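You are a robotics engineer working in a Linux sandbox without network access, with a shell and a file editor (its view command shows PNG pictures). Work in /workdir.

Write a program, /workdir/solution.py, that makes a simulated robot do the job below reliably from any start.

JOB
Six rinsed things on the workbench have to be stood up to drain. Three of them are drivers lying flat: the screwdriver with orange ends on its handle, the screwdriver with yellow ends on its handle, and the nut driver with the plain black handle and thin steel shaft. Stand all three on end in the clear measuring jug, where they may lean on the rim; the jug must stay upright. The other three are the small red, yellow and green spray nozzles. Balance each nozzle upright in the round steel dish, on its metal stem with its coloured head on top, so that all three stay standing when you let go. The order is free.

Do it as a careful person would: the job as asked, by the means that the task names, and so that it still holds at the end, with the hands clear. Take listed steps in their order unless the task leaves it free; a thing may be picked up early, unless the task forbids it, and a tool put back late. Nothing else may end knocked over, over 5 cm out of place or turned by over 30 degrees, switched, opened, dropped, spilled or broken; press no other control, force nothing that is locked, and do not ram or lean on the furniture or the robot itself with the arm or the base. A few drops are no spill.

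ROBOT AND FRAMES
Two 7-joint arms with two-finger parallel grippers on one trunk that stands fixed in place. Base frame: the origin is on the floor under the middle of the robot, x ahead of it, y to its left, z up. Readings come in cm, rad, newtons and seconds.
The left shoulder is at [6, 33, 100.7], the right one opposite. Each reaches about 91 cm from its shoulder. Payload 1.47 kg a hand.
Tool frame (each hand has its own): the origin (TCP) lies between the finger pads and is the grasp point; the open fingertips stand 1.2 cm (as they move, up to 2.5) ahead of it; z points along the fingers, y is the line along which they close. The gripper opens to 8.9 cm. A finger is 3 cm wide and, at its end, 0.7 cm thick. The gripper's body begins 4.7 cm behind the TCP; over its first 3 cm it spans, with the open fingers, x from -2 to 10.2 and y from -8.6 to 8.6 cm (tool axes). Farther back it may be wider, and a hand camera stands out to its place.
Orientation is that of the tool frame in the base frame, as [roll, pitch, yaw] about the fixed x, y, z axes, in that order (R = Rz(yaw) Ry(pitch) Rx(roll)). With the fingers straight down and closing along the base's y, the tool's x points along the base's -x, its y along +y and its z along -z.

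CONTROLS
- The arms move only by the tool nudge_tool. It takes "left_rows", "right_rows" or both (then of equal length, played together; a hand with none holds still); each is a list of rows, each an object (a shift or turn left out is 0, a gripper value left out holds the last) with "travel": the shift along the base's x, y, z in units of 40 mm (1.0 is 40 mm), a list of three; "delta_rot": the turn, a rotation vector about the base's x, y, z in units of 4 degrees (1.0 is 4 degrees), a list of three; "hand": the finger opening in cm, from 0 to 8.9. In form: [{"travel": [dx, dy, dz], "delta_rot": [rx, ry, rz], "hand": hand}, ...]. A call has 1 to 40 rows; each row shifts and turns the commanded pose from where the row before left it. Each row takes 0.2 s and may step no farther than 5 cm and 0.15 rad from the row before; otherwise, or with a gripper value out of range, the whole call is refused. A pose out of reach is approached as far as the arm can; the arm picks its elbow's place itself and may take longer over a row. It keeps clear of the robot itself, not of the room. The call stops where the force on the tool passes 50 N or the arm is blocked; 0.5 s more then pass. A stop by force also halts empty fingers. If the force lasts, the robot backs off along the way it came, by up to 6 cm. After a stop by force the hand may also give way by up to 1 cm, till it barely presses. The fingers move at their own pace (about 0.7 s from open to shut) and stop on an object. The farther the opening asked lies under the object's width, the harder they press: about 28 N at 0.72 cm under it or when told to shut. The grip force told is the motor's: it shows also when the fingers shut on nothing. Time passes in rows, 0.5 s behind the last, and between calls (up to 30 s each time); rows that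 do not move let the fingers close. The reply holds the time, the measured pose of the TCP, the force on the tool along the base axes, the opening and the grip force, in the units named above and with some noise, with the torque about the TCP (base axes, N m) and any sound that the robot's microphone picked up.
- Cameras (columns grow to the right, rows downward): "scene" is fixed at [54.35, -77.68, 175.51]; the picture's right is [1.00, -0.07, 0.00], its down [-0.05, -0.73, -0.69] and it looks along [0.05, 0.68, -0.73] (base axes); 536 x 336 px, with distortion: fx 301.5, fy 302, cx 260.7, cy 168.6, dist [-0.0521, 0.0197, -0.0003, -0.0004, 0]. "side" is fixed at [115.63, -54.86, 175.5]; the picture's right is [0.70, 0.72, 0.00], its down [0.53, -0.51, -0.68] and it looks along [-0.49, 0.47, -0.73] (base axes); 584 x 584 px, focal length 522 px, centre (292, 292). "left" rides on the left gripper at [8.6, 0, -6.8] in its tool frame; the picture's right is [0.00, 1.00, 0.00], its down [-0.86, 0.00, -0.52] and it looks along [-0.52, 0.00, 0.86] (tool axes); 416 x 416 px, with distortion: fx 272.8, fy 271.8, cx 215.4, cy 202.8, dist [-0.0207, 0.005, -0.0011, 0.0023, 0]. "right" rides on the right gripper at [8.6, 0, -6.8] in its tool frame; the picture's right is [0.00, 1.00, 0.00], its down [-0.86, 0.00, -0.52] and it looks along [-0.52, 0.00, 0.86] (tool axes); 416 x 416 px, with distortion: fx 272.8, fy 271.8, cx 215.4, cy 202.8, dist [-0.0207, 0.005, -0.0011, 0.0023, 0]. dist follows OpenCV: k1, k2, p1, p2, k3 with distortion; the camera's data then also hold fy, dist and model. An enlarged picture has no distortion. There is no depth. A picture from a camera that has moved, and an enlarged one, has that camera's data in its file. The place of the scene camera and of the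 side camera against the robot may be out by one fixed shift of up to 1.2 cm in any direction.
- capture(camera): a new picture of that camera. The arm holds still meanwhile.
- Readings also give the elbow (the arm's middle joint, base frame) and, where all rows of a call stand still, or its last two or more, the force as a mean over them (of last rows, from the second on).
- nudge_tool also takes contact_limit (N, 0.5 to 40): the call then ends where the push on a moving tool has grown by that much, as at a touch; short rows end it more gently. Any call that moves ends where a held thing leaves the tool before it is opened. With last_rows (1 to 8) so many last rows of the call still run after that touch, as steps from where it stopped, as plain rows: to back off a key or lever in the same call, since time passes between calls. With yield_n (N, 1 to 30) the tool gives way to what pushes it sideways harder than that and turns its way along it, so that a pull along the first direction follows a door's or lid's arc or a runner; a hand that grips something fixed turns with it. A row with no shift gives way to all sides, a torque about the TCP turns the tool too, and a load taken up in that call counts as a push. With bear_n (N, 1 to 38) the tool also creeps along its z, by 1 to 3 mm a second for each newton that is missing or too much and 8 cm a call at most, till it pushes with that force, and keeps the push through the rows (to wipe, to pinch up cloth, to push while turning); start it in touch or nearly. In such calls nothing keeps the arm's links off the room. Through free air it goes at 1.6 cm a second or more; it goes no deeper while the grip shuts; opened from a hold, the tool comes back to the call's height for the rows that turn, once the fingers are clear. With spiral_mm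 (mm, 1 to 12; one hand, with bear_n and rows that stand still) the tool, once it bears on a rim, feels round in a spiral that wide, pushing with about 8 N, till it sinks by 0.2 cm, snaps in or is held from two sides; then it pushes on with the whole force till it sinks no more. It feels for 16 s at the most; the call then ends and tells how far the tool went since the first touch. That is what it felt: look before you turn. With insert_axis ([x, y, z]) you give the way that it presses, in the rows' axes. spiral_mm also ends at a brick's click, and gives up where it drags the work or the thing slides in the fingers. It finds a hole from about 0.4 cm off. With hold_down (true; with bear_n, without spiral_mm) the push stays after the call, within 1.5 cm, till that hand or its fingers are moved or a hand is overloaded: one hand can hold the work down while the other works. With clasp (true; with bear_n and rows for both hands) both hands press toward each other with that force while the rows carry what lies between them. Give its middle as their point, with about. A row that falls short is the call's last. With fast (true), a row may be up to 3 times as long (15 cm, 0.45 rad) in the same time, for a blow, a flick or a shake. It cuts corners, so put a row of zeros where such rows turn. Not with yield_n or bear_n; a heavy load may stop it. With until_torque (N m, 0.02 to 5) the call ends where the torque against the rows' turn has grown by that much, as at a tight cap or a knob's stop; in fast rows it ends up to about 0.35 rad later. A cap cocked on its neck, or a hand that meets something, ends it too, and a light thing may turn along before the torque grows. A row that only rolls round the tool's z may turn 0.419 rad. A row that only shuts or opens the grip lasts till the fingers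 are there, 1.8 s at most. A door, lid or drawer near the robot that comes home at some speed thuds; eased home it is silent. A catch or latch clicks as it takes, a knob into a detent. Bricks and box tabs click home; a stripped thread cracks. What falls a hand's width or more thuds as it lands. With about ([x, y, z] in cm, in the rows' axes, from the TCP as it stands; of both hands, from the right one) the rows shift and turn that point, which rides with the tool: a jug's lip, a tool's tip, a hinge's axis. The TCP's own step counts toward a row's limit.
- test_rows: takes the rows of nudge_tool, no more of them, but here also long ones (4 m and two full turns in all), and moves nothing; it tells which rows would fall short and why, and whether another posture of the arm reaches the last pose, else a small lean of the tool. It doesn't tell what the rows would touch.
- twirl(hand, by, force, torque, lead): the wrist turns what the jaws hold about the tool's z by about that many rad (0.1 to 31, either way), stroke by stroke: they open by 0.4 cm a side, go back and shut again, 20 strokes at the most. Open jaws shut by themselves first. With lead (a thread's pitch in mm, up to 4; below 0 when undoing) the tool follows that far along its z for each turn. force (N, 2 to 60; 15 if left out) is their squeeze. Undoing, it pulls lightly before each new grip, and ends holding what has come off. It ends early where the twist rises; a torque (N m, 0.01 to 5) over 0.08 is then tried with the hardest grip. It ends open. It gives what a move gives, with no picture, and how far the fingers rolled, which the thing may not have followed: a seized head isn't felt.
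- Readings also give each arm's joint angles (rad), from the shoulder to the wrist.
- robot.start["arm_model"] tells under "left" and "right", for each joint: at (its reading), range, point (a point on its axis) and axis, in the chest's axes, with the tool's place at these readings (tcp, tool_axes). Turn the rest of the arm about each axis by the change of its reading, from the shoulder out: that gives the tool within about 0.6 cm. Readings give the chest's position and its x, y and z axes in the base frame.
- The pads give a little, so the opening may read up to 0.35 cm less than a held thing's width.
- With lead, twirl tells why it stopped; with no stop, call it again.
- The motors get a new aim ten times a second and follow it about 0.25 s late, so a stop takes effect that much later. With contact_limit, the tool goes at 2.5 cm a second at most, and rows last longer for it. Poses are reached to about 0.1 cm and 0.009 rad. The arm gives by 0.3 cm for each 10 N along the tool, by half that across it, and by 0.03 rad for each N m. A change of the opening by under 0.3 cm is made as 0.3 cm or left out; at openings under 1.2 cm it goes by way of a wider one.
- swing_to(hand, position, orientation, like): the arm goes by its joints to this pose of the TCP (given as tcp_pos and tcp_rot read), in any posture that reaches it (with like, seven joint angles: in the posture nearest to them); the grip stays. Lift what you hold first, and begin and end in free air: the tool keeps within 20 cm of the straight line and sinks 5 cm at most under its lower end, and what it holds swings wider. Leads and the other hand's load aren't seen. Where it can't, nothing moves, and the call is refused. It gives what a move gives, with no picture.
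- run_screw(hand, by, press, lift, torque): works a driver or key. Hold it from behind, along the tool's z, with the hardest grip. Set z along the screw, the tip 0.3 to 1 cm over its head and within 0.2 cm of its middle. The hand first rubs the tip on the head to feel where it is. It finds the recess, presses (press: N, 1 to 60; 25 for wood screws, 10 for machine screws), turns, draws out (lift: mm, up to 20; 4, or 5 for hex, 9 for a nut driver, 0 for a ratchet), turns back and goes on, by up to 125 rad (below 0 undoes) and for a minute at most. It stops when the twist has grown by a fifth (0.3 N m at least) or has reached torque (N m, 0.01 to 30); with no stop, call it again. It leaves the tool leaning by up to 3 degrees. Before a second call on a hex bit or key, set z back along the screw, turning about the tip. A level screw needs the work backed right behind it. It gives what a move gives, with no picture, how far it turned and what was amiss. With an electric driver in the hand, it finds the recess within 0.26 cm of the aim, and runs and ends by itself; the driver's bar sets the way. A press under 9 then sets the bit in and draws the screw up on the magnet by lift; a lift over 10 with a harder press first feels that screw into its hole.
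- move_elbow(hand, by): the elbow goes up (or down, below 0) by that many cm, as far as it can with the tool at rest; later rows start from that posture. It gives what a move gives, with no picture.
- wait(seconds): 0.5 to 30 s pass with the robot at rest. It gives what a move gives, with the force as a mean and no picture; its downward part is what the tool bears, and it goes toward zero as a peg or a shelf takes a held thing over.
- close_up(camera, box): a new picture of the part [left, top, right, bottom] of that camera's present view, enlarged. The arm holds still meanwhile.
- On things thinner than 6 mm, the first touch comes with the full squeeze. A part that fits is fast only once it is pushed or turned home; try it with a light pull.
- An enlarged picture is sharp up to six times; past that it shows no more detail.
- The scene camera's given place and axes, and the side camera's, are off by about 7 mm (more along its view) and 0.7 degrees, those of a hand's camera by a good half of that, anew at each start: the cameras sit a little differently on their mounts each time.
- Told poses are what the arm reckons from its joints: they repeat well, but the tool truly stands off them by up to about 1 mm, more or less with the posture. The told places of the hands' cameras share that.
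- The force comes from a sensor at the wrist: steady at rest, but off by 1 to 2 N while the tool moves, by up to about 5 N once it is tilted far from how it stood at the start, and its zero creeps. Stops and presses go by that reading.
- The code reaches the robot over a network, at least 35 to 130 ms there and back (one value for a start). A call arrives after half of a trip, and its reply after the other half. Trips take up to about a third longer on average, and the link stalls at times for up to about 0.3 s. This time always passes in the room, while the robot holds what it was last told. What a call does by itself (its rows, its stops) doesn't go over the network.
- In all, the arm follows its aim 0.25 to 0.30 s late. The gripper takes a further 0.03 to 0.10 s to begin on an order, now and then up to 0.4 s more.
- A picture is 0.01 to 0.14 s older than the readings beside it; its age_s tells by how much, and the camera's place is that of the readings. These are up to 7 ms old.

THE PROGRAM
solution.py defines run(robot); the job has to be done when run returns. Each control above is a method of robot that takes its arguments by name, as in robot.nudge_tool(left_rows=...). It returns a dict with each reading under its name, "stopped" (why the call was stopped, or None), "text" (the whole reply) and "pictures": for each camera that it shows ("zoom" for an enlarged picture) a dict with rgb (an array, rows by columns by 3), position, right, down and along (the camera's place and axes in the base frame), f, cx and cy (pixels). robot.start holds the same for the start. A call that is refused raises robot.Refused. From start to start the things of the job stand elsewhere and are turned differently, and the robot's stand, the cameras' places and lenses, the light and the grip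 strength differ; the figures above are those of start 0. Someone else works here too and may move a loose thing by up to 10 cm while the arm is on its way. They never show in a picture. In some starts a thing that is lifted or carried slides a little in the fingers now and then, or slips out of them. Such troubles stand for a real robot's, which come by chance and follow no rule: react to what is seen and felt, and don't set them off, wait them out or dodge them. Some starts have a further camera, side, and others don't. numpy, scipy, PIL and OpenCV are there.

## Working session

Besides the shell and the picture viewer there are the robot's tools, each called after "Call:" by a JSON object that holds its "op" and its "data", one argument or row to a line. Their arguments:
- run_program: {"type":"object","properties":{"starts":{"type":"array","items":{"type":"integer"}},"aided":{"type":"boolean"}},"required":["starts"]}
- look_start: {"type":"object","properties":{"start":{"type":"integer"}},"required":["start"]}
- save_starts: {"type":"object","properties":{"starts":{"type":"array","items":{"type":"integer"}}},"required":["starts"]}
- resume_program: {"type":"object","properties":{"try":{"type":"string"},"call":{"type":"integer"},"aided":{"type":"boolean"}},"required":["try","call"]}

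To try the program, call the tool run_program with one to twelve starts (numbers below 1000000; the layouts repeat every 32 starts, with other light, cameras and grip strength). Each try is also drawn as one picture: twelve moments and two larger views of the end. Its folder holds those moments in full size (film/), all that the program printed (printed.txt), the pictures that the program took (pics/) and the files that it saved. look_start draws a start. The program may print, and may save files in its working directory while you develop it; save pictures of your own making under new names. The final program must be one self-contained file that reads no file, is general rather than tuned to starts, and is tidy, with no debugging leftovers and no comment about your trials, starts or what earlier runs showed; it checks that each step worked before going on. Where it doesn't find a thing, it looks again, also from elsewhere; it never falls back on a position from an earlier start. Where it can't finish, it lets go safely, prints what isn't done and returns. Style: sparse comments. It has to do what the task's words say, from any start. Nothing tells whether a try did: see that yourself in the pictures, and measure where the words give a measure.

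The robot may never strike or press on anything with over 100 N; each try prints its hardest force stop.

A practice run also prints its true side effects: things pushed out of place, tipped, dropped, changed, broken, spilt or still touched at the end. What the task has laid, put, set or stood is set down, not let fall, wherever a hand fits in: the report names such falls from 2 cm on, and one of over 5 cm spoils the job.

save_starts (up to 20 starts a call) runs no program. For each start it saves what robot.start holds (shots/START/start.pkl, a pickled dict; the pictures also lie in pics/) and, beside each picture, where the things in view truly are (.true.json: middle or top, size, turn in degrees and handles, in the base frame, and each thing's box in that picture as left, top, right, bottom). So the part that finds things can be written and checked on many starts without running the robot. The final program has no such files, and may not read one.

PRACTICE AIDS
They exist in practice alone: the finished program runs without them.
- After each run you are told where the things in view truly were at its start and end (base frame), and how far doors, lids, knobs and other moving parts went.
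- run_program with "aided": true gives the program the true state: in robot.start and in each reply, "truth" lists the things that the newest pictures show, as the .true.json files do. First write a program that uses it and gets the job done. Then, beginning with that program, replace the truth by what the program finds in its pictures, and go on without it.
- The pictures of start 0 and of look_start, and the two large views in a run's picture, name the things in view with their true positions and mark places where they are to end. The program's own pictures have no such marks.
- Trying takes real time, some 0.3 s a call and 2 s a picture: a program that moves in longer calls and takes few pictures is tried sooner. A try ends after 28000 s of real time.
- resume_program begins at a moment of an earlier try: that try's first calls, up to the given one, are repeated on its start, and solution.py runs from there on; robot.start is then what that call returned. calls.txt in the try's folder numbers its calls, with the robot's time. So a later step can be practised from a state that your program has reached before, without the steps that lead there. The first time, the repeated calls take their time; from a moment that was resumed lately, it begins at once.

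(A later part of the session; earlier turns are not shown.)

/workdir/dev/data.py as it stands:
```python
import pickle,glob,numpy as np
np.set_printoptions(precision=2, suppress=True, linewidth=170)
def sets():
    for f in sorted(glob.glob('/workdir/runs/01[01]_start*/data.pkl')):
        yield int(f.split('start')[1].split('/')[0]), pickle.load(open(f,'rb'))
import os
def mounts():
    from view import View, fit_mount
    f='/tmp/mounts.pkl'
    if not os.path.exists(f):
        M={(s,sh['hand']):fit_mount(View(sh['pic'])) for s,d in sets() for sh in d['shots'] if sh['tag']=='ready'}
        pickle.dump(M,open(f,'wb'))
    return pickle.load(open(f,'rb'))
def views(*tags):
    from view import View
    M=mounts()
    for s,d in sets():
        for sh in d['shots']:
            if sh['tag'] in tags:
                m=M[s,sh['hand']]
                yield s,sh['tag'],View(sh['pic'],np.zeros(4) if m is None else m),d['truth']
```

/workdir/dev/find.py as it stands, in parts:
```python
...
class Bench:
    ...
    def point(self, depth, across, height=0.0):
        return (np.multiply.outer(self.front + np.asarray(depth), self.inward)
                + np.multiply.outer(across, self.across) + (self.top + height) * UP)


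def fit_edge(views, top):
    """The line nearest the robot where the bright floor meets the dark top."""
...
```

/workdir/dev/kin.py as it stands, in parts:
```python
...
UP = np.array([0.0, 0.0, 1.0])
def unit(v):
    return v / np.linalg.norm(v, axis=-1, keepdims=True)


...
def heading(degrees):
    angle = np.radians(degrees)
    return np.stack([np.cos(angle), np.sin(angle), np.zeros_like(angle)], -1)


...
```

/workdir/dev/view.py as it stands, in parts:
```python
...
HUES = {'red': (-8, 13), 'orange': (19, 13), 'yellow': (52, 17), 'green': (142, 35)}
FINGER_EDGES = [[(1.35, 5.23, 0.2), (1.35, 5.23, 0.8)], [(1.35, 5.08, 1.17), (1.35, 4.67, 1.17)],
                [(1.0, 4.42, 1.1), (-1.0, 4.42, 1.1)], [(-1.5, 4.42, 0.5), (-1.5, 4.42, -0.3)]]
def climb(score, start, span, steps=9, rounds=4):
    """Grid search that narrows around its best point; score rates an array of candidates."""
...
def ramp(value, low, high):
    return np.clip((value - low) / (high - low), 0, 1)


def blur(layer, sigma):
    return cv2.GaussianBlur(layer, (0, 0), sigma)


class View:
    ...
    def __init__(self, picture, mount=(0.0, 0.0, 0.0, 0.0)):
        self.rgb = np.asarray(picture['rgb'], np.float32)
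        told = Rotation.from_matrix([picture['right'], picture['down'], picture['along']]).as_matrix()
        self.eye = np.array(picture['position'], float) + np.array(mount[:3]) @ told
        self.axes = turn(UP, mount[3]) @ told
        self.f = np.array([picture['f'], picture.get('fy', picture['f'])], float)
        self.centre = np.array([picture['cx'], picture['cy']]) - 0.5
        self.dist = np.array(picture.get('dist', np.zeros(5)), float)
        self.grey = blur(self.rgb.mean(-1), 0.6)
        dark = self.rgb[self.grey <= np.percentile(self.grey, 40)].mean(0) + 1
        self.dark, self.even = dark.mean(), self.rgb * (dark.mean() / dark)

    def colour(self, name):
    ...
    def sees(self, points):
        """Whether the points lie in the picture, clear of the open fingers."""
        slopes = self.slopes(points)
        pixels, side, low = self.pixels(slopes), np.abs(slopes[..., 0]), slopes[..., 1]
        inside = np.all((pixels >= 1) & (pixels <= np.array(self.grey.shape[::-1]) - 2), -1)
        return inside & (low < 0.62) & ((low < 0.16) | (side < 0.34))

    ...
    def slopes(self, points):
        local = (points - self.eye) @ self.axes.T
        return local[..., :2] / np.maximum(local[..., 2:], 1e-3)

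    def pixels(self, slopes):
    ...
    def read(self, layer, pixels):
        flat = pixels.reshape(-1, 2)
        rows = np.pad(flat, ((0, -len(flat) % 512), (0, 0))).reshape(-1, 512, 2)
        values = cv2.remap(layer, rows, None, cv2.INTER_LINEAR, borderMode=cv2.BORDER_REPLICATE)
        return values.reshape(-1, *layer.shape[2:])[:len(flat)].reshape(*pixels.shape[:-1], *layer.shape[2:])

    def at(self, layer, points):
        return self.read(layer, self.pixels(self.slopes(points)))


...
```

```bash
cd /workdir; cat >> dev/find.py <<'E'


def placed(poses, shape, height):
    """The (along, across) points of a shape for each pose (x, y, yaw), at one height."""
    shape = np.asarray(shape, float)
    along, across = heading(poses[:, 2:3]), heading(poses[:, 2:3] + 90)
    origin = np.c_[poses[:, :2], np.full(len(poses), height)][:, None]
    return origin + along * shape[:, :1] + across * shape[:, 1:]


def grid(along, across):
    return np.array([(a, b) for a in along for b in across], float)


def spots(view, bench, height, step, deepest=25):
    """Places over the bench's front strip that the view shows."""
    middle = view.eye @ bench.across
    points = bench.point(*np.meshgrid(np.arange(0, deepest, step), middle + np.arange(-45, 45, step)), height)
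    return points[view.sees(points)]


JUG_HEIGHT, JUG_RADIUS, DISH_HEIGHT, DISH_RADIUS, DISH_FLOOR = 14.5, 5.85, 4.2, 7.5, 1.4


def jug_rim(angles):
    """The rim's radius by the angle from the handle; the spout lies opposite."""
    return JUG_RADIUS + 1.2 * np.exp(-np.abs((angles % 360 - 180) / 19) ** 1.6)


def find_jug(view, bench):
    """The jug's axis and the bearing of its handle as (x, y, yaw), and how well it fits."""
    height = bench.top + JUG_HEIGHT

    def rim(poses, angles, radii):
        middle, inner, outer = (view.at(view.grey, placed(poses, (radii + off)[:, None] * heading(angles)[:, :2], height))
                                for off in (0, -0.45, 0.45))
        return np.clip((middle - np.maximum(inner, outer)) / (0.15 * view.dark + 0.05 * middle), -0.3, 1).mean(1)

    def whole(poses):
        angles = np.arange(0, 360, 6.0)
        inner, left, right = (view.at(view.grey, placed(poses, grid([6.8, 7.4, 8.0, 8.6], [off]), height - 1))
                              for off in (0, 1.6, -1.6))
        handle = np.clip((2 * inner - left - right) / view.dark, -0.3, 0.5).mean(1)
        return rim(poses, angles, jug_rim(angles)) + 0.3 * handle

    seeds = spots(view, bench, JUG_HEIGHT, 0.25) * [1, 1, 0]
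    if not len(seeds):
        return None, 0
    seeds = seeds[np.argsort(-rim(seeds, np.arange(0, 360, 20.0), np.full(18, JUG_RADIUS)))[:40]]
    poses = (seeds[:, None] + np.arange(0, 360, 6)[:, None] * UP).reshape(-1, 3)
    return climb(whole, poses[whole(poses).argmax()], [0.4, 0.4, 8], 7, 3)


def find_dish(view, bench):
    """The dish's middle as (x, y), and how well it fits."""
    def score(places, count=48):
        poses, ring = np.c_[places[:, :2], np.zeros(len(places))], heading(np.arange(count) * 360 / count)[:, :2]
        inner, outer = (view.at(view.grey, placed(poses, radius * ring, bench.top + DISH_HEIGHT)) + 5
                        for radius in (DISH_RADIUS - 0.25, DISH_RADIUS + 0.3))
        floor = view.at(view.grey, placed(poses, 4.5 * ring[::4], bench.top + DISH_FLOOR))
        return np.tanh(1.5 * np.abs(np.log(inner / outer))).mean(1) * ramp(floor / view.dark, 1.2, 2.2).mean(1)

    seeds = spots(view, bench, DISH_HEIGHT, 0.35)
    if not len(seeds):
        return None, 0
    return climb(score, seeds[score(seeds, 24).argmax(), :2], [0.5, 0.5], 9, 3)


# Lengths from the neck to the handle's end and to the tip, and of the bare shaft.
DRIVERS = {'orange': (10.35, 9.9, 8.4), 'yellow': (10.7, 10.65, 9.1), 'black': (10.45, 12.45, 12.3)}
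AXIS_HEIGHT = 1.55


def find_drivers(view, bench, near=None):
    """For each kind, the best fitting lying driver as (neck x, neck y, yaw to the tip), and its score."""
    height = bench.top + AXIS_HEIGHT
    paint = {kind: blur(view.colour(kind), 0.7) for kind in ('orange', 'yellow')}
    painted = np.maximum(*paint.values())
    smooth = np.log(blur(view.even, 1.2) + 5)
    purple = (smooth[..., 0] + smooth[..., 2]) / 2 - smooth[..., 1]

    def look(layer, poses, along, across):
        return view.at(layer, placed(poses, grid(along, across), height)).reshape(len(poses), len(along), -1)

    def steel(poses, along, gap=0.75):
        left, middle, right = np.moveaxis(look(view.grey, poses, along, [-gap, 0, gap]), -1, 0)
        on_bench = np.minimum(left, right) < 2.2 * view.dark
        bright = np.tanh(np.maximum(middle - np.maximum(left, right), 0) / (0.9 * view.dark))
        dim = np.tanh(np.maximum(np.minimum(left, right) - middle, 0) / (1.5 * view.dark))
        return np.where(on_bench, bright, dim).mean(1)

    def score(kind, poses):
        butt, _, bare = DRIVERS[kind]
        shaft = steel(poses, np.linspace(0.2, min(bare, 9.7) - 0.2, 20))
        if kind != 'black':
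            colour = paint[kind]
            ends = (look(colour, poses, [-2.3, -1.3, -0.3], [-1.0, 0, 1.0]).mean((1, 2))
                    + look(colour, poses, [0.5 - butt, 1.4 - butt], [-1.2, 1.2]).mean((1, 2))) / 2
            around = (look(colour, poses, [2.1 - butt, -5.5, -2.8, 0.35, -0.3 - butt], [-0.7, 0.7]).mean((1, 2))
                      + look(colour, poses, [-1.3], [-1.7, 1.7]).mean((1, 2)) / 2)
            return 0.7 * (ends - around) + 0.4 * shaft
        along = np.linspace(-9.0, -1.0, 9)
        tint = look(purple, poses, along, [-2.3, -0.7, 0, 0.7, 2.3]) @ [-1 / 2, 1 / 3, 1 / 3, 1 / 3, -1 / 2]
        light = look(view.grey, poses, np.linspace(-9.5, -0.3, 12), [-0.7, 0, 0.7]) / view.dark
        socket = steel(poses, np.linspace(10.0, bare, 8), 1.1) - steel(poses, [bare + 0.4, bare + 0.9], 1.1) / 2
        return (0.55 * shaft + 0.3 * socket + 0.25 * np.clip(tint / 0.04, -1, 1).mean(1)
                - 0.15 * steel(poses, [-0.6, -0.25]) - ramp(light, 2.4, 3.5).mean((1, 2))
                - 2 * look(painted, poses, [-9.5, -2, -1], [-0.9, 0.9]).mean((1, 2)))

    seeds = spots(view, bench, AXIS_HEIGHT, 0.25)
    if near is not None:
        seeds = seeds[np.linalg.norm(seeds[:, :2] - near[:2], axis=1) < 18]
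    if not len(seeds):
        return {}
    ridge = cv2.morphologyEx(view.grey, cv2.MORPH_TOPHAT, np.ones((2 * int(view.f[0] / 80) + 1,) * 2))
    seeds = seeds[np.argsort(-view.at(ridge / (view.grey - ridge + view.dark), seeds))[:2500]] * [1, 1, 0]
    poses = (seeds[:, None] + np.arange(0, 360, 4)[:, None] * UP).reshape(-1, 3)
    poses = poses[np.argsort(-steel(poses, np.linspace(-2.5, 2.5, 5)))[:4000]]
    poses -= 3.0 * heading(poses[:, 2])
    found = {}
    for kind in DRIVERS:
        def rate(moves):
            return score(kind, best + np.c_[moves[:, :2] @ frame, moves[:, 2]])

        best = poses[score(kind, poses).argmax()]
        frame = heading(best[2] + np.array([0, 90]))[:, :2]
        move, quality = climb(rate, np.zeros(3), [1.0, 0.4, 4], 9, 3)
        found[kind] = best + np.r_[move[:2] @ frame, move[2]], quality
    return found
E
cat > /tmp/a.py <<'E'
import sys,time; sys.path.insert(0,'dev')
from data import *; from find import *
V={};T={}
for s,tag,v,tr in views('drivers','driversZ','jug','dish','nozzles','ready'): V.setdefault(s,[]).append((tag,v)); T[s]={t['name']:t for t in tr}
what=sys.argv[1]; res={}
NM={'orange':'cross screwdriver','yellow':'flat screwdriver','black':'nut driver'}
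t0=time.time();n=0
for s in V:
    b=fit_edge([v for t,v in V[s][:2]],86)
    for tag,v in V[s]:
        n+=1
        if what=='jug':
            t=T[s]['measuring jug']; c=np.array(t['centre'])-1.45*heading(t['yaw']); c[2]=100.5
            p,q=find_jug(v,b)
            if p is not None: res.setdefault(('jug',tag),[]).append([s,v.sees(c+6*heading(np.arange(0,360,30))).mean(),q,*(p[:2]-c[:2]),(p[2]-t['yaw']+180)%360-180])
        if what=='dish':
            t=T[s]['steel parts dish']; c=np.array(t['centre']); c[2]=90.2
            p,q=find_dish(v,b)
            if p is not None: res.setdefault(('dish',tag),[]).append([s,v.sees(c+7*heading(np.arange(0,360,30))).mean(),q,*(p[:2]-c[:2]),0])
        if what=='drv' and tag!='dish':
            for k,(p,q) in find_drivers(v,b).items():
                t=T[s][NM[k]]; e=heading(t['yaw']); c=np.array(t['centre']); c[2]=87.55; nk=c+e*(DRIVERS[k][0]-DRIVERS[k][1])/2
                d=p[:2]-nk[:2]
                res.setdefault((k,tag),[]).append([s,v.sees(c+np.linspace(-10,10,10)[:,None]*e).mean(),q,d@e[:2],d@np.cross(UP,e)[:2],(p[2]-t['yaw']+180)%360-180])
print('time',(time.time()-t0)/n)
for k,r in sorted(res.items()):
    r=np.array(r); ok=(np.hypot(r[:,3],r[:,4])<1.2)&(abs(r[:,5])<10); vis=r[:,1]>.95
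    print(k,'vis',vis.sum(),'ok',(ok&vis).sum(),'q',np.percentile(r[ok&vis,2],[0,10,50]) if (ok&vis).any() else '','bias',r[ok&vis,3:].mean(0) if (ok&vis).any() else '','sd',r[ok&vis,3:].std(0) if (ok&vis).any() else '','falsemax',np.sort(r[~ok,2])[-3:], r[~ok][np.argsort(r[~ok,2])[-1:]][:,:2])
    for x in r[vis&~ok]: print('    miss',x)
E
python /tmp/a.py jug & python /tmp/a.py dish; wait; python /tmp/a.py drv
```

```text
time 0.20517897946493965
('dish', 'dish') vis 20 ok 20 q [0.59 0.68 0.75] bias [-0.01 -0.04  0.  ] sd [0.15 0.14 0.  ] falsemax [] []
('dish', 'drivers') vis 0 ok 0 q  bias  sd  falsemax [0.25 0.26 0.26] [[49.  0.]]
('dish', 'driversZ') vis 0 ok 0 q  bias  sd  falsemax [0.16 0.18 0.18] [[45.  0.]]
('dish', 'jug') vis 7 ok 7 q [0.82 0.83 0.83] bias [-0. -0.  0.] sd [0.15 0.13 0.  ] falsemax [0.27 0.29 0.34] [[34.    0.33]]
('dish', 'nozzles') vis 5 ok 5 q [0.73 0.76 0.84] bias [ 0.01 -0.09  0.  ] sd [0.06 0.07 0.  ] falsemax [0.17] [[45.    0.25]]
('dish', 'ready') vis 19 ok 19 q [0.48 0.58 0.71] bias [-0.02 -0.05  0.  ] sd [0.2  0.21 0.  ] falsemax [0.35 0.37 0.39] [[42.    0.17]]
time 0.3322410413197109
('jug', 'dish') vis 0 ok 0 q  bias  sd  falsemax [0.49 0.56 0.6 ] [[45.    0.67]]
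('jug', 'drivers') vis 0 ok 0 q  bias  sd  falsemax [0.34 0.38 0.41] [[33.  0.]]
('jug', 'driversZ') vis 0 ok 0 q  bias  sd  falsemax [0.32 0.34 0.36] [[51.  0.]]
('jug', 'jug') vis 20 ok 20 q [0.61 0.96 1.1 ] bias [-0.   -0.08  0.29] sd [0.12 0.16 3.25] falsemax [] []
('jug', 'nozzles') vis 0 ok 0 q  bias  sd  falsemax [0.32 0.33 0.35] [[38.  0.]]
('jug', 'ready') vis 5 ok 4 q [0.62 0.62 0.7 ] bias [-0.11  0.13 -2.79] sd [0.26 0.11 3.01] falsemax [0.47 0.47 0.72] [[34.  1.]]
    miss [ 34.     1.     0.72  -0.43  -0.28 -76.46]
time 1.245403834751674
('black', 'drivers') vis 18 ok 18 q [0.94 0.99 1.03] bias [-0.07  0.04 -0.68] sd [0.26 0.16 1.42] falsemax [1.] [[49.   0.9]]
('black', 'driversZ') vis 13 ok 13 q [0.99 1.   1.03] bias [-0.07 -0.   -0.28] sd [0.32 0.21 1.58] falsemax [0.9  0.98] [[49.   0.9]]
('black', 'jug') vis 0 ok 0 q  bias  sd  falsemax [0.81 0.83 0.87] [[51.   0.3]]
('black', 'nozzles') vis 0 ok 0 q  bias  sd  falsemax [0.59 0.63 0.63] [[49.  0.]]
('black', 'ready') vis 20 ok 19 q [0.8  0.89 1.01] bias [ 0.21 -0.04 -0.31] sd [0.22 0.26 1.61] falsemax [0.58 0.74 0.8 ] [[34.  1.]]
    miss [34.    1.    0.8  -3.4  -0.12  3.6 ]
('orange', 'drivers') vis 20 ok 20 q [0.88 1.01 1.05] bias [-0.22 -0.    0.32] sd [0.22 0.14 0.58] falsemax [] []
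('orange', 'driversZ') vis 18 ok 18 q [0.79 0.86 1.09] bias [-0.17 -0.01  0.52] sd [0.15 0.14 0.61] falsemax [] []
('orange', 'jug') vis 4 ok 4 q [0.98 0.99 1.01] bias [-0.18 -0.41 -1.63] sd [0.13 0.3  0.24] falsemax [0.4] [[38.   0.5]]
('orange', 'nozzles') vis 0 ok 0 q  bias  sd  falsemax [0.37 0.37 0.39] [[49.  0.]]
('orange', 'ready') vis 20 ok 18 q [0.44 0.5  0.59] bias [-0.06 -0.08  0.21] sd [0.42 0.27 0.75] falsemax [0.33 0.4  0.55] [[37.  1.]]
    miss [ 35.     1.     0.4   -0.36  20.56 -70.58]
    miss [37.    1.    0.55 -3.76  9.77 92.35]
('yellow', 'drivers') vis 20 ok 20 q [0.93 1.01 1.06] bias [-0.24 -0.06 -0.21] sd [0.18 0.15 0.51] falsemax [] []
('yellow', 'driversZ') vis 20 ok 20 q [0.68 0.74 1.06] bias [-0.18 -0.05 -0.14] sd [0.18 0.14 0.63] falsemax [] []
('yellow', 'jug') vis 1 ok 0 q  bias  sd  falsemax [0.6  0.61 0.93] [[34.  1.]]
    miss [34.    1.    0.93 -0.05 -1.21 -2.49]
('yellow', 'nozzles') vis 0 ok 0 q  bias  sd  falsemax [0.37 0.37 0.39] [[49.  0.]]
('yellow', 'ready') vis 20 ok 13 q [0.54 0.55 0.66] bias [-0.33 -0.06 -0.57] sd [0.48 0.21 0.65] falsemax [0.49 0.56 0.66] [[34.  1.]]
    miss [34.    1.    0.66  0.01 -1.35 -0.58]
    miss [ 35.     1.     0.39   3.39   4.38 109.17]
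    miss [36.    1.    0.56 -3.21  6.69 60.59]
    miss [  39.      1.      0.38   -0.31   22.9  -113.51]
    miss [ 46.     1.     0.4    1.63  19.86 166.  ]
    miss [  48.      1.      0.49    7.52    0.09 -178.58]
    miss [ 49.     1.     0.4  -10.91  20.92 -29.51]
```

```bash
cd /workdir; python - <<'E'
s=open('dev/find.py').read()
i=s.index('def find_drivers')
s=s[:i]+'''def find_drivers(view, bench, near=None):
    """For each kind, the best fitting lying driver as (neck x, neck y, yaw to the tip), and its score."""
    paint = {kind: blur(view.colour(kind), 0.7) for kind in ('orange', 'yellow')}
    painted = np.maximum(*paint.values())
    smooth = np.log(blur(view.even, 1.2) + 5)
    purple = (smooth[..., 0] + smooth[..., 2]) / 2 - smooth[..., 1]

    def look(layer, poses, along, across, radius=0.0):
        shape = grid(along, across)
        bulge = np.sqrt(np.maximum(radius ** 2 - shape[:, 1:] ** 2, 0))
        points = placed(poses, shape, bench.top + AXIS_HEIGHT) + bulge * UP
        return view.at(layer, points).reshape(len(poses), len(along), -1)

    def steel(poses, along, gap=0.75, full=0.9):
        left, middle, right = np.moveaxis(look(view.grey, poses, along, [-gap, 0, gap]), -1, 0)
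        bright = np.maximum(middle - np.maximum(left, right), 0)
        dim = np.maximum(np.minimum(left, right) - middle, 0) / 2
        on_bench = np.minimum(left, right) < 2.2 * view.dark
        return np.tanh(np.where(on_bench, bright, dim) / (full * view.dark)).mean(1)

    def score(kind, poses):
        butt, tip = DRIVERS[kind]
        shaft = np.linspace(0.2, tip - (2.9 if kind == 'black' else 1.7), 20)
        shaft = (steel(poses, shaft) + steel(poses, shaft + 0.1, full=3.0)) / 1.5
        if kind != 'black':
            colour = paint[kind]
            ends = (look(colour, poses, [-2.2, -1.3, -0.45], [-1.0, 0, 1.0], 1.3).mean((1, 2))
                    + look(colour, poses, [0.7 - butt, 1.4 - butt], [-1.2, 1.2], 1.5).mean((1, 2))) / 2
            around = (look(colour, poses, [2.1 - butt, -5.5, -2.75], [-0.7, 0.7], 1.3).mean((1, 2))
                      + look(colour, poses, [-0.35 - butt, 0.35], [-0.7, 0.7]).mean((1, 2)) / 2
                      + look(colour, poses, [-1.3], [-1.7, 1.7]).mean((1, 2)) / 2)
            return 0.7 * (ends - around) + 0.4 * shaft
        handle = np.linspace(-9.0, -1.0, 9)
        tint = look(purple, poses, handle, [-2.3, -0.7, 0, 0.7, 2.3]) @ [-1 / 2, 1 / 3, 1 / 3, 1 / 3, -1 / 2]
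        light = look(view.grey, poses, handle, [-0.7, 0, 0.7], 1.5) / view.dark
        socket = steel(poses, np.linspace(tip - 2.4, tip - 0.2, 8), 1.1)
        ends = (steel(poses, [0.2, tip - 0.2], 1.1, 2.0) - steel(poses, [-0.2, tip + 0.2], 1.1, 2.0)
                - steel(poses, [-1.5, -0.7, tip + 0.7, tip + 1.5], 1.1, 2.0))
        return (0.45 * shaft + 0.2 * socket + 0.2 * ends + 0.3 * np.clip(tint / 0.04, -1, 1).mean(1)
                - ramp(light, 2.6, 3.8).mean((1, 2))
                - 2 * look(painted, poses, [-9.5, -2, -1], [-0.9, 0.9], 1.3).mean((1, 2)))

    def refine(kind, pose):
        def moved(moves):
            yaw = pose[2] + moves[:, 2]
            pivot = pose + (3 + moves[:, :1]) * heading(pose[2]) + moves[:, 1:2] * heading(pose[2] + 90)
            return np.c_[(pivot - 3 * heading(yaw))[:, :2], yaw]

        move, quality = climb(lambda moves: score(kind, moved(moves)), np.zeros(3), [1.2, 0.4, 4], 9, 4)
        return moved(move[None])[0], quality

    seeds = spots(view, bench, AXIS_HEIGHT, 0.25)
    if near is not None:
        seeds = seeds[np.linalg.norm(seeds[:, :2] - near[:2], axis=1) < 18]
    if not len(seeds):
        return {}
    ridge = cv2.morphologyEx(view.grey, cv2.MORPH_TOPHAT, np.ones((2 * int(view.f[0] / 80) + 1,) * 2))
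    seeds = seeds[np.argsort(-view.at(ridge / (view.grey - ridge + view.dark), seeds))[:2500]] * [1, 1, 0]
    poses = (seeds[:, None] + np.arange(0, 360, 4)[:, None] * UP).reshape(-1, 3)
    poses = poses[np.argsort(-steel(poses, np.linspace(-2.5, 2.5, 5)))[:5000]]
    poses -= 3.0 * heading(poses[:, 2])
    found = {}
    for kind, (butt, tip) in DRIVERS.items():
        pose, quality = refine(kind, poses[score(kind, poses).argmax()])
        if view.sees(placed(pose[None], grid([1 - butt, 0, tip - 1], [0]), bench.top + AXIS_HEIGHT)).all():
            found[kind] = pose, quality
    return found
'''
s=s.replace("""# Lengths from the neck to the handle's end and to the tip, and of the bare shaft.
DRIVERS = {'orange': (10.35, 9.9, 8.4), 'yellow': (10.7, 10.65, 9.1), 'black': (10.45, 12.45, 12.3)}""","""# Lengths from the neck to the handle's end and to the tip.
DRIVERS = {'orange': (10.35, 10.0), 'yellow': (10.7, 10.7), 'black': (10.45, 12.45)}""")
open('dev/find.py','w').write(s)
E
python /tmp/a.py drv
```

```text
time 1.2890024065971375
('black', 'drivers') vis 18 ok 17 q [0.99 1.03 1.06] bias [ 0.02 -0.02 -0.39] sd [0.14 0.21 0.98] falsemax [1.01] [[34.  1.]]
    miss [34.    1.    1.01 -1.28 -0.35  2.  ]
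('black', 'driversZ') vis 12 ok 11 q [0.99 1.01 1.05] bias [ 0.04 -0.01 -0.06] sd [0.18 0.18 0.93] falsemax [1.04] [[34.  1.]]
    miss [34.    1.    1.04 -1.23 -0.36  2.24]
('black', 'jug') vis 0 ok 0 q  bias  sd  falsemax [0.72 0.75 0.82] [[45.  0.]]
('black', 'nozzles') vis 0 ok 0 q  bias  sd  falsemax [0.32 0.33 0.37] [[43.  0.]]
('black', 'ready') vis 20 ok 18 q [0.79 0.83 1.02] bias [ 0.22 -0.06 -0.26] sd [0.21 0.25 1.19] falsemax [0.62 0.79 0.82] [[51.  1.]]
    miss [34.    1.    0.79 -2.87 -0.06  2.04]
    miss [ 51.     1.     0.82  15.36  30.33 175.9 ]
('orange', 'drivers') vis 20 ok 20 q [0.88 0.97 1.04] bias [-0.13  0.01 -0.05] sd [0.17 0.14 0.52] falsemax [] []
('orange', 'driversZ') vis 18 ok 18 q [0.8  0.88 1.1 ] bias [-0.13  0.04 -0.03] sd [0.14 0.14 0.27] falsemax [0.46] [[44.   0.6]]
('orange', 'jug') vis 4 ok 4 q [1.   1.   1.01] bias [-0.06 -0.43 -1.21] sd [0.16 0.29 0.24] falsemax [] []
('orange', 'nozzles') vis 0 ok 0 q  bias  sd  falsemax [0.23 0.24 0.25] [[50.  0.]]
('orange', 'ready') vis 20 ok 6 q [0.4  0.46 0.56] bias [-0.25 -0.1  -0.69] sd [0.23 0.41 0.23] falsemax [0.48 0.49 0.62] [[37.  1.]]
    miss [  32.      1.      0.4    -6.86   32.06 -105.2 ]
    miss [ 35.     1.     0.44  -0.36  20.73 -70.86]
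    miss [36.    1.    0.48 -5.69  9.62 56.49]
    miss [37.    1.    0.62 -3.78 10.07 91.49]
    miss [39.    1.    0.4  -4.11 20.48 66.61]
    miss [ 41.     1.     0.41  10.14  42.64 176.42]
    miss [42.    1.    0.42 -9.54  8.47 23.93]
    miss [ 43.     1.     0.35   9.75  43.32 177.57]
    miss [45.    1.    0.37 -2.01 11.47  5.68]
    miss [ 46.     1.     0.45  -1.43  26.58 166.41]
    miss [ 47.     1.     0.46 -12.28  13.9   29.17]
    miss [ 48.     1.     0.47  -3.81  20.56 178.66]
    miss [ 49.     1.     0.48  -2.46  22.06 150.52]
    miss [ 50.     1.     0.49  -4.53  20.25 -47.55]
('yellow', 'drivers') vis 20 ok 20 q [0.93 0.95 1.04] bias [-0.19 -0.06 -0.17] sd [0.16 0.15 0.37] falsemax [] []
('yellow', 'driversZ') vis 20 ok 20 q [0.71 0.75 1.1 ] bias [-0.15 -0.04 -0.3 ] sd [0.16 0.15 0.39] falsemax [] []
('yellow', 'jug') vis 1 ok 0 q  bias  sd  falsemax [0.62 0.64 0.88] [[34.  1.]]
    miss [34.    1.    0.88  0.06 -1.25 -1.59]
('yellow', 'nozzles') vis 0 ok 0 q  bias  sd  falsemax [0.35 0.35 0.36] [[35.  0.]]
('yellow', 'ready') vis 19 ok 7 q [0.44 0.45 0.55] bias [-0.4   0.06 -0.58] sd [0.1  0.22 0.36] falsemax [0.52 0.52 0.61] [[36.  1.]]
    miss [  32.      1.      0.4    -6.55   26.6  -105.03]
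    miss [34.    1.    0.52 -0.14 -1.28 -1.42]
    miss [ 35.     1.     0.44   0.25  13.55 -71.  ]
    miss [36.    1.    0.61 -3.35  6.61 59.48]
    miss [37.    1.    0.51 -3.94  8.8  90.44]
    miss [39.    1.    0.4  -3.97 14.44 66.58]
    miss [ 40.     1.     0.43   4.47 -16.17 171.24]
    miss [ 45.     1.     0.52   9.83  -9.95 179.32]
    miss [ 47.     1.     0.46 -12.27   7.83  29.07]
    miss [ 48.     1.     0.47  -1.18  14.47 178.59]
    miss [ 49.     1.     0.48  -2.78  16.37 150.76]
    miss [ 50.     1.     0.49  -0.05   9.55 132.48]
```

```bash
cd /workdir; cat > /tmp/b.py <<'E'
import sys,time; sys.path.insert(0,'dev')
from data import *; from find import *
out=[]
for s,tag,v,tr in views('ready','driversZ'):
    if s in (32,37,48,51) and v.eye[1]>0:
        t=[t for t in tr if t['name']=='flat screwdriver'][0]; c=np.array(t['centre'])
        a,b=np.meshgrid(np.arange(-14,14,.06),np.arange(-9,5,.06)); P=c+a[...,None]*heading(0)+b[...,None]*heading(90)
        print(s,tag,v.dark)
        out.append(np.hstack([v.at(v.even,P),255*np.dstack([v.at(v.colour('orange'),P),v.at(v.colour('yellow'),P),0*a])]))
cv2.imwrite('m.png',np.vstack([np.hstack(out[i:i+2]) for i in range(0,8,2)])[...,::-1].clip(0,255).astype(np.uint8))
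E
python /tmp/b.py
```

```text
32 ready 43.01706
32 driversZ 46.907566
37 ready 35.473675
37 driversZ 38.15872
48 ready 30.218683
48 driversZ 55.660446
51 ready 34.46296
51 driversZ 62.790966
```

View /workdir/m.png

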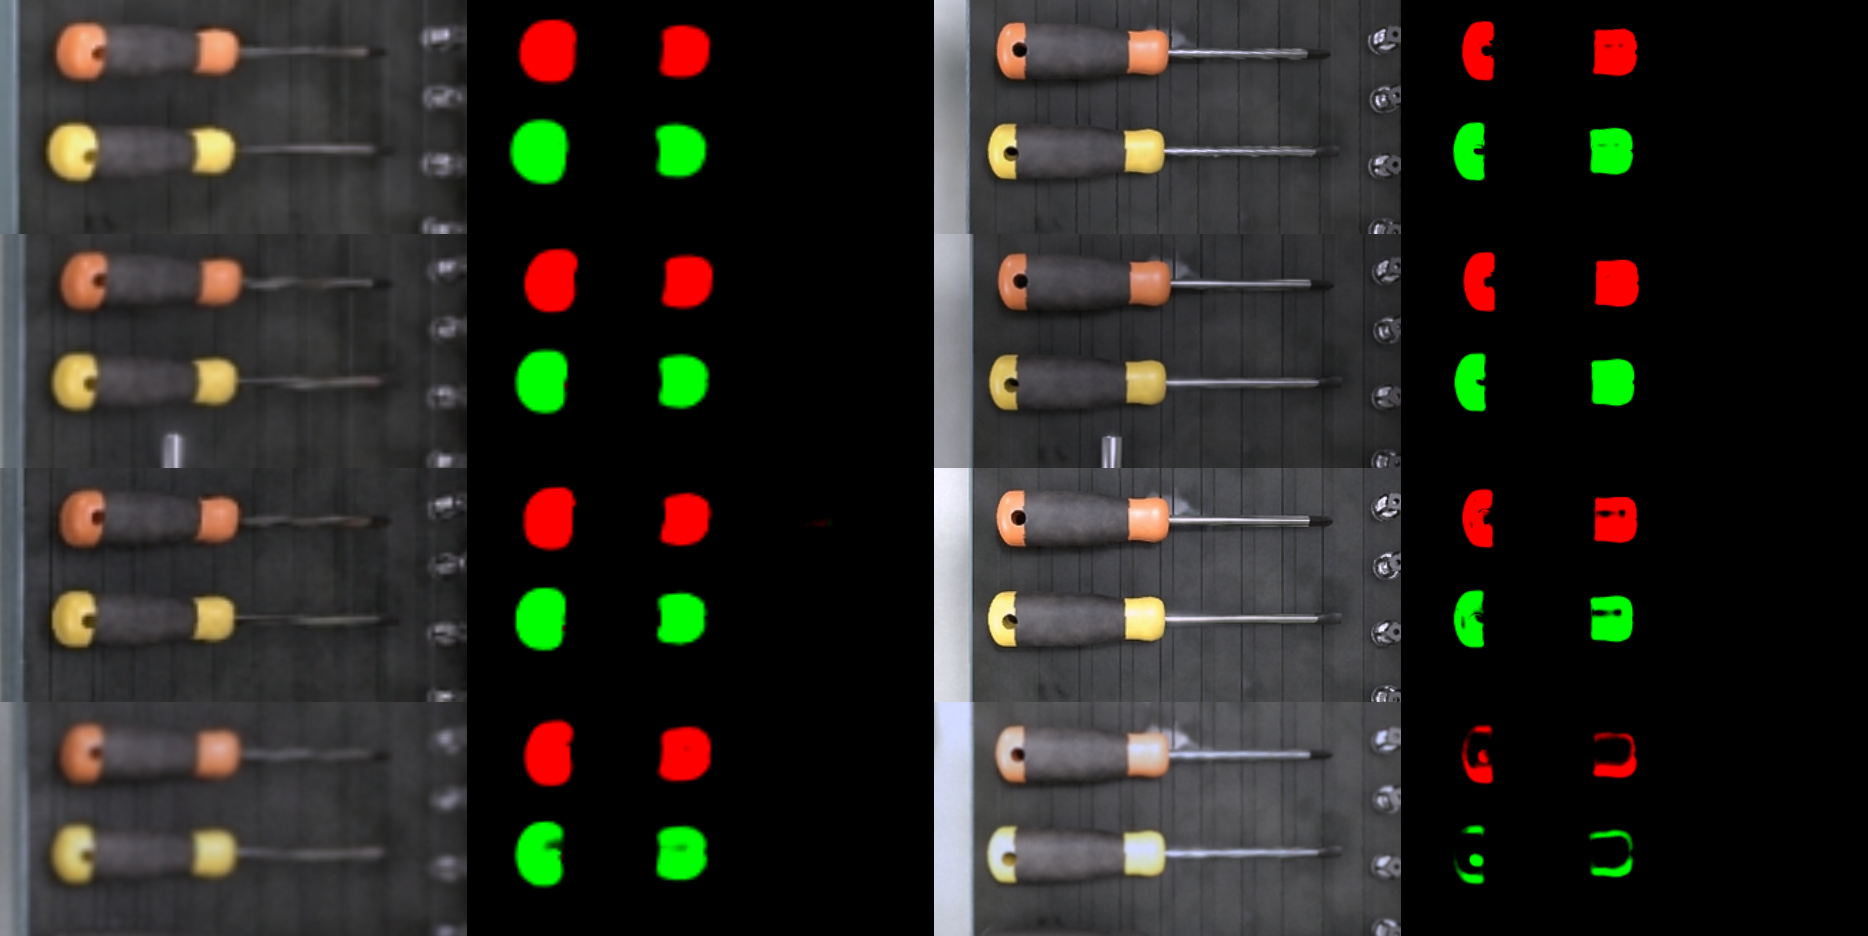

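```bash
cd /workdir; cat > /tmp/b.py <<'E'
import sys; sys.path.insert(0,'dev')
from data import *; from find import *
D=[]
for s,tag,v,tr in views('ready','drivers','nozzles'):
    d=v.rgb[v.grey<=np.percentile(v.grey,40)].mean(0); D.append(d/d.mean())
print(np.mean(D,0).round(3).tolist(),np.std(D,0))
E
python /tmp/b.py
python - <<'E'
s=open('dev/view.py').read()
s=s.replace("""        self.dark, self.even = dark.mean(), self.rgb * (dark.mean() / dark)
""","""        self.dark = dark.mean()
        unclipped = 1 - 0.6 * ramp(self.rgb.max(-1, keepdims=True), 200, 255)
        self.even = self.rgb * (BENCH_TINT * self.dark / dark) ** unclipped
""")
s=s.replace("FINGER_EDGES =","BENCH_TINT = np.float32([0.99, 1.04, 0.97])\nFINGER_EDGES =",1)
open('dev/view.py','w').write(s)
s=open('dev/find.py').read()
i=s.index('    seeds = spots(view, bench, AXIS_HEIGHT')
s=s[:i]+'''    def fan(strength, count):
        best = seeds[np.argsort(-view.at(strength, seeds))[:count]] * [1, 1, 0]
        return (best[:, None] + np.arange(0, 360, 4)[:, None] * UP).reshape(-1, 3)

    def guesses(kind):
        if kind == 'black':
            ridge = cv2.morphologyEx(view.grey, cv2.MORPH_TOPHAT, np.ones((2 * int(view.f[0] / 80) + 1,) * 2))
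            poses = fan(ridge / (view.grey - ridge + view.dark), 2500)
            poses = poses[np.argsort(-steel(poses, np.linspace(-2.5, 2.5, 5)))[:5000]]
            return poses - 3.0 * heading(poses[:, 2])
        poses = fan(blur(paint[kind], view.f[0] / 100), 900)
        rough = look(paint[kind], poses, [0, -4.0, -8.2], [-0.9, 0.9], 1.3).mean(2) @ [1, -1, 1]
        poses = poses[np.argsort(-rough)[:3000]]
        return poses + 1.3 * heading(poses[:, 2])

    seeds = spots(view, bench, AXIS_HEIGHT, 0.25)
    if near is not None:
        seeds = seeds[np.linalg.norm(seeds[:, :2] - near[:2], axis=1) < 18]
    found = {}
    for kind in kinds if len(seeds) else ():
        poses, (butt, tip) = guesses(kind), DRIVERS[kind]
        pose, quality = refine(kind, poses[score(kind, poses).argmax()])
        if view.sees(placed(pose[None], grid([1 - butt, 0, tip - 1], [0]), bench.top + AXIS_HEIGHT)).all():
            found[kind] = pose, quality
    return found


HEAD_RADIUS, HEAD_HEIGHT, HEAD_LENGTH, LYING_HEIGHT = 1.1, 2.52, 1.15, 1.05


def find_heads(view, colour):
    """Blobs of a nozzle head's colour: the ray to each and the distance its size implies."""
    mask = (blur(view.colour(colour), 0.7) > 0.45).astype(np.uint8)
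    mask = cv2.morphologyEx(mask, cv2.MORPH_CLOSE, np.ones((3, 3)))
    heads = []
    for outline in cv2.findContours(mask, cv2.RETR_EXTERNAL, cv2.CHAIN_APPROX_NONE)[0]:
        hull = cv2.convexHull(outline)
        if cv2.contourArea(hull) < 30 or cv2.contourArea(outline) < 0.5 * cv2.contourArea(hull):
            continue
        rays = view.rays(hull[:, 0].astype(float))
        facing = unit(rays.mean(0))
        frame = unit(np.cross(facing, view.axes[1]))
        frame = np.array([frame, np.cross(facing, frame)])
        flat = np.float32(1000 * (rays @ frame.T) / (rays @ facing)[:, None])
        moments, sides = cv2.moments(flat), sorted(cv2.minAreaRect(flat)[1])
        ray = unit(facing + np.array([moments['m10'], moments['m01']]) / moments['m00'] / 1000 @ frame)
        radius = np.sqrt(moments['m00'] / np.pi) / 1000
        if sides[1] < 2.2 * sides[0] and view.sees(view.eye + 10 * (ray + 0.9 * radius * np.r_[frame, -frame])).all():
            heads.append((ray, HEAD_RADIUS / radius))
    return heads
'''
s=s.replace("def find_drivers(view, bench, near=None):","def find_drivers(view, bench, kinds=DRIVERS, near=None):")
open('dev/find.py','w').write(s)
E
cat > /tmp/c.py <<'E'
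import sys; sys.path.insert(0,'dev')
from data import *; from find import *
good=[];bad=[];miss=[]
for s,tag,v,tr in views('ready','drivers','nozzles','dish','jug'):
    N=np.array([t['centre'] for t in tr if 'nozzle' in t['name']]); N[:,2]=88.52; hit=set()
    for c in('red','yellow','green'):
        for ray,far in find_heads(v,c):
            d=(88.52-v.eye[2])/ray[2]; p=v.eye+d*ray; e=np.linalg.norm(N-p,axis=1)
            if e.min()<2: good.append([s,*(p-N[e.argmin()])[:2],far/d,np.degrees(np.arccos(-ray[2])),['red','yellow','green'].index(c)]); hit.add(e.argmin())
            elif .7<far/d<1.4: bad.append((s,tag,c,p.round(0)[:2].tolist(),round(far/d,2)))
    miss+=[(s,tag,N[i]) for i in range(3) if i not in hit and v.sees(N[i]+2*heading(np.arange(0,360,90))).all()]
g=np.array(good); g=g[g[:,0]!=34]; print(len(g),g.mean(0),g.std(0),np.percentile(g[:,3],[0,5,50,95,100]),abs(g[:,1:3]).max(0)); print('miss',miss)
import collections; print(collections.Counter((b[1],b[2]) for b in bad)); print([b for b in bad if b[2]!='yellow'][:12]); print([b for b in bad if b[2]=='yellow' and b[0]==32])
E
python /tmp/a.py drv | grep -v "miss \[34" & python /tmp/c.py; wait
```

```text
[1.0199999809265137, 1.0520000457763672, 0.9279999732971191] [0.04 0.01 0.04]
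141 [42.02 -0.   -0.03  0.91 23.67  0.94] [5.66 0.15 0.14 0.05 9.78 0.83] [0.79 0.82 0.92 0.97 1.02] [0.46 0.4 ]
miss [(38, 'dish', array([ 71.7 , -27.8 ,  88.52]))]
Counter({('drivers', 'yellow'): 160, ('ready', 'yellow'): 142, ('jug', 'yellow'): 68, ('dish', 'yellow'): 3})
[]
[(32, 'ready', 'yellow', [73.0, 35.0], np.float64(0.82)), (32, 'ready', 'yellow', [91.0, 26.0], np.float64(0.84)), (32, 'ready', 'yellow', [91.0, 30.0], np.float64(0.82)), (32, 'ready', 'yellow', [91.0, 37.0], np.float64(0.8)), (32, 'ready', 'yellow', [91.0, 45.0], np.float64(0.82)), (32, 'ready', 'yellow', [91.0, 33.0], np.float64(0.81)), (32, 'ready', 'yellow', [91.0, 41.0], np.float64(0.81)), (32, 'drivers', 'yellow', [65.0, 35.0], np.float64(0.82)), (32, 'drivers', 'yellow', [73.0, 35.0], np.float64(0.77)), (32, 'drivers', 'yellow', [91.0, 26.0], np.float64(0.81)), (32, 'drivers', 'yellow', [91.0, 30.0], np.float64(0.82)), (32, 'drivers', 'yellow', [91.0, 33.0], np.float64(0.81)), (32, 'drivers', 'yellow', [91.0, 37.0], np.float64(0.82)), (32, 'drivers', 'yellow', [91.0, 41.0], np.float64(0.82)), (32, 'drivers', 'yellow', [91.0, 45.0], np.float64(0.83)), (32, 'jug', 'yellow', [91.0, 33.0], np.float64(0.81)), (32, 'jug', 'yellow', [91.0, 29.0], np.float64(0.83)), (32, 'jug', 'yellow', [91.0, 25.0], np.float64(0.81))]
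time 1.326021901198796
('black', 'drivers') vis 17 ok 17 q [0.98 1.01 1.03] bias [-0.02 -0.01 -0.44] sd [0.2  0.21 1.01] falsemax [] []
('black', 'driversZ') vis 12 ok 11 q [0.98 1.01 1.04] bias [ 0.05 -0.   -0.04] sd [0.18 0.19 0.92] falsemax [1.03] [[34.  1.]]
('black', 'jug') vis 0 ok 0 q  bias  sd  falsemax [0.72 0.75 0.82] [[45.  0.]]
('black', 'nozzles') vis 0 ok 0 q  bias  sd  falsemax [0.32 0.32 0.38] [[43.  0.]]
('black', 'ready') vis 20 ok 18 q [0.78 0.82 1.02] bias [ 0.22 -0.06 -0.35] sd [0.21 0.25 1.21] falsemax [0.62 0.79 0.81] [[51.  1.]]
    miss [ 51.     1.     0.81  15.36  30.33 175.9 ]
('orange', 'drivers') vis 20 ok 20 q [0.87 0.96 1.03] bias [-0.13  0.01 -0.03] sd [0.16 0.14 0.51] falsemax [] []
('orange', 'driversZ') vis 18 ok 18 q [0.64 0.71 1.09] bias [-0.12  0.05 -0.13] sd [0.15 0.13 0.47] falsemax [] []
('orange', 'jug') vis 4 ok 4 q [1.   1.   1.01] bias [-0.06 -0.43 -1.19] sd [0.17 0.29 0.16] falsemax [] []
('orange', 'nozzles') vis 0 ok 0 q  bias  sd  falsemax [0.11 0.12 0.15] [[40.  0.]]
('orange', 'ready') vis 20 ok 20 q [0.35 0.38 0.44] bias [-0.44 -0.04 -0.51] sd [0.26 0.29 0.3 ] falsemax [0.1  0.14 0.19] [[49.  0.]]
('yellow', 'drivers') vis 20 ok 20 q [0.92 0.94 1.02] bias [-0.18 -0.05 -0.17] sd [0.16 0.15 0.4 ] falsemax [] []
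('yellow', 'driversZ') vis 20 ok 20 q [0.69 0.92 1.1 ] bias [-0.15 -0.03 -0.33] sd [0.16 0.15 0.42] falsemax [] []
('yellow', 'jug') vis 1 ok 0 q  bias  sd  falsemax [0.23 0.34 0.87] [[34.  1.]]
('yellow', 'nozzles') vis 0 ok 0 q  bias  sd  falsemax [0.33 0.35 0.42] [[50.  0.]]
('yellow', 'ready') vis 20 ok 19 q [0.35 0.37 0.44] bias [-0.51 -0.08 -0.5 ] sd [0.25 0.2  0.37] falsemax [0.3  0.31 0.52] [[34.  1.]]
```

```bash
cd /workdir; sed -i 's/np.float32(\[0.99, 1.04, 0.97\])/np.float32([1.02, 1.05, 0.93])/' dev/view.py; cat > /tmp/b.py <<'E'
import sys; sys.path.insert(0,'dev')
from data import *; from find import *
V={};T={};out=[]
for s,tag,v,tr in views('drivers','jug','dish','ready'): V.setdefault(s,[]).append((tag,v)); T[s]={t['name']:t for t in tr}
for s in V:
    b=fit_edge([v for t,v in V[s][:2]],86)
    for tag,v in V[s]:
        im=v.even.clip(0,255).astype(np.uint8).copy()
        if s==38 and tag=='dish': out.append(im)
        if tag=='dish' or s==34: continue
        r=find_drivers(v,b,['black'])
        if r:
            p,q=r['black']
            if q>.62 and np.linalg.norm(p[:2]-T[s]['nut driver']['centre'][:2])>3:
                px=v.pixels(v.slopes(placed(p[None],grid([-10.4,0,12.4],[0]),87.55)))[0]
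                for x in px: cv2.circle(im,tuple(int(i) for i in x),4,(255,0,255),1)
                cv2.putText(im,'%d %.2f'%(s,q),(5,20),0,.6,(0,255,255)); out.append(im)
print(len(out)); out=(out+[0*im]*8)[:8]
cv2.imwrite('m.png',np.vstack([np.hstack(out[i:i+4]) for i in (0,4)])[...,::-1])
E
python /tmp/b.py
```

```text
8
```

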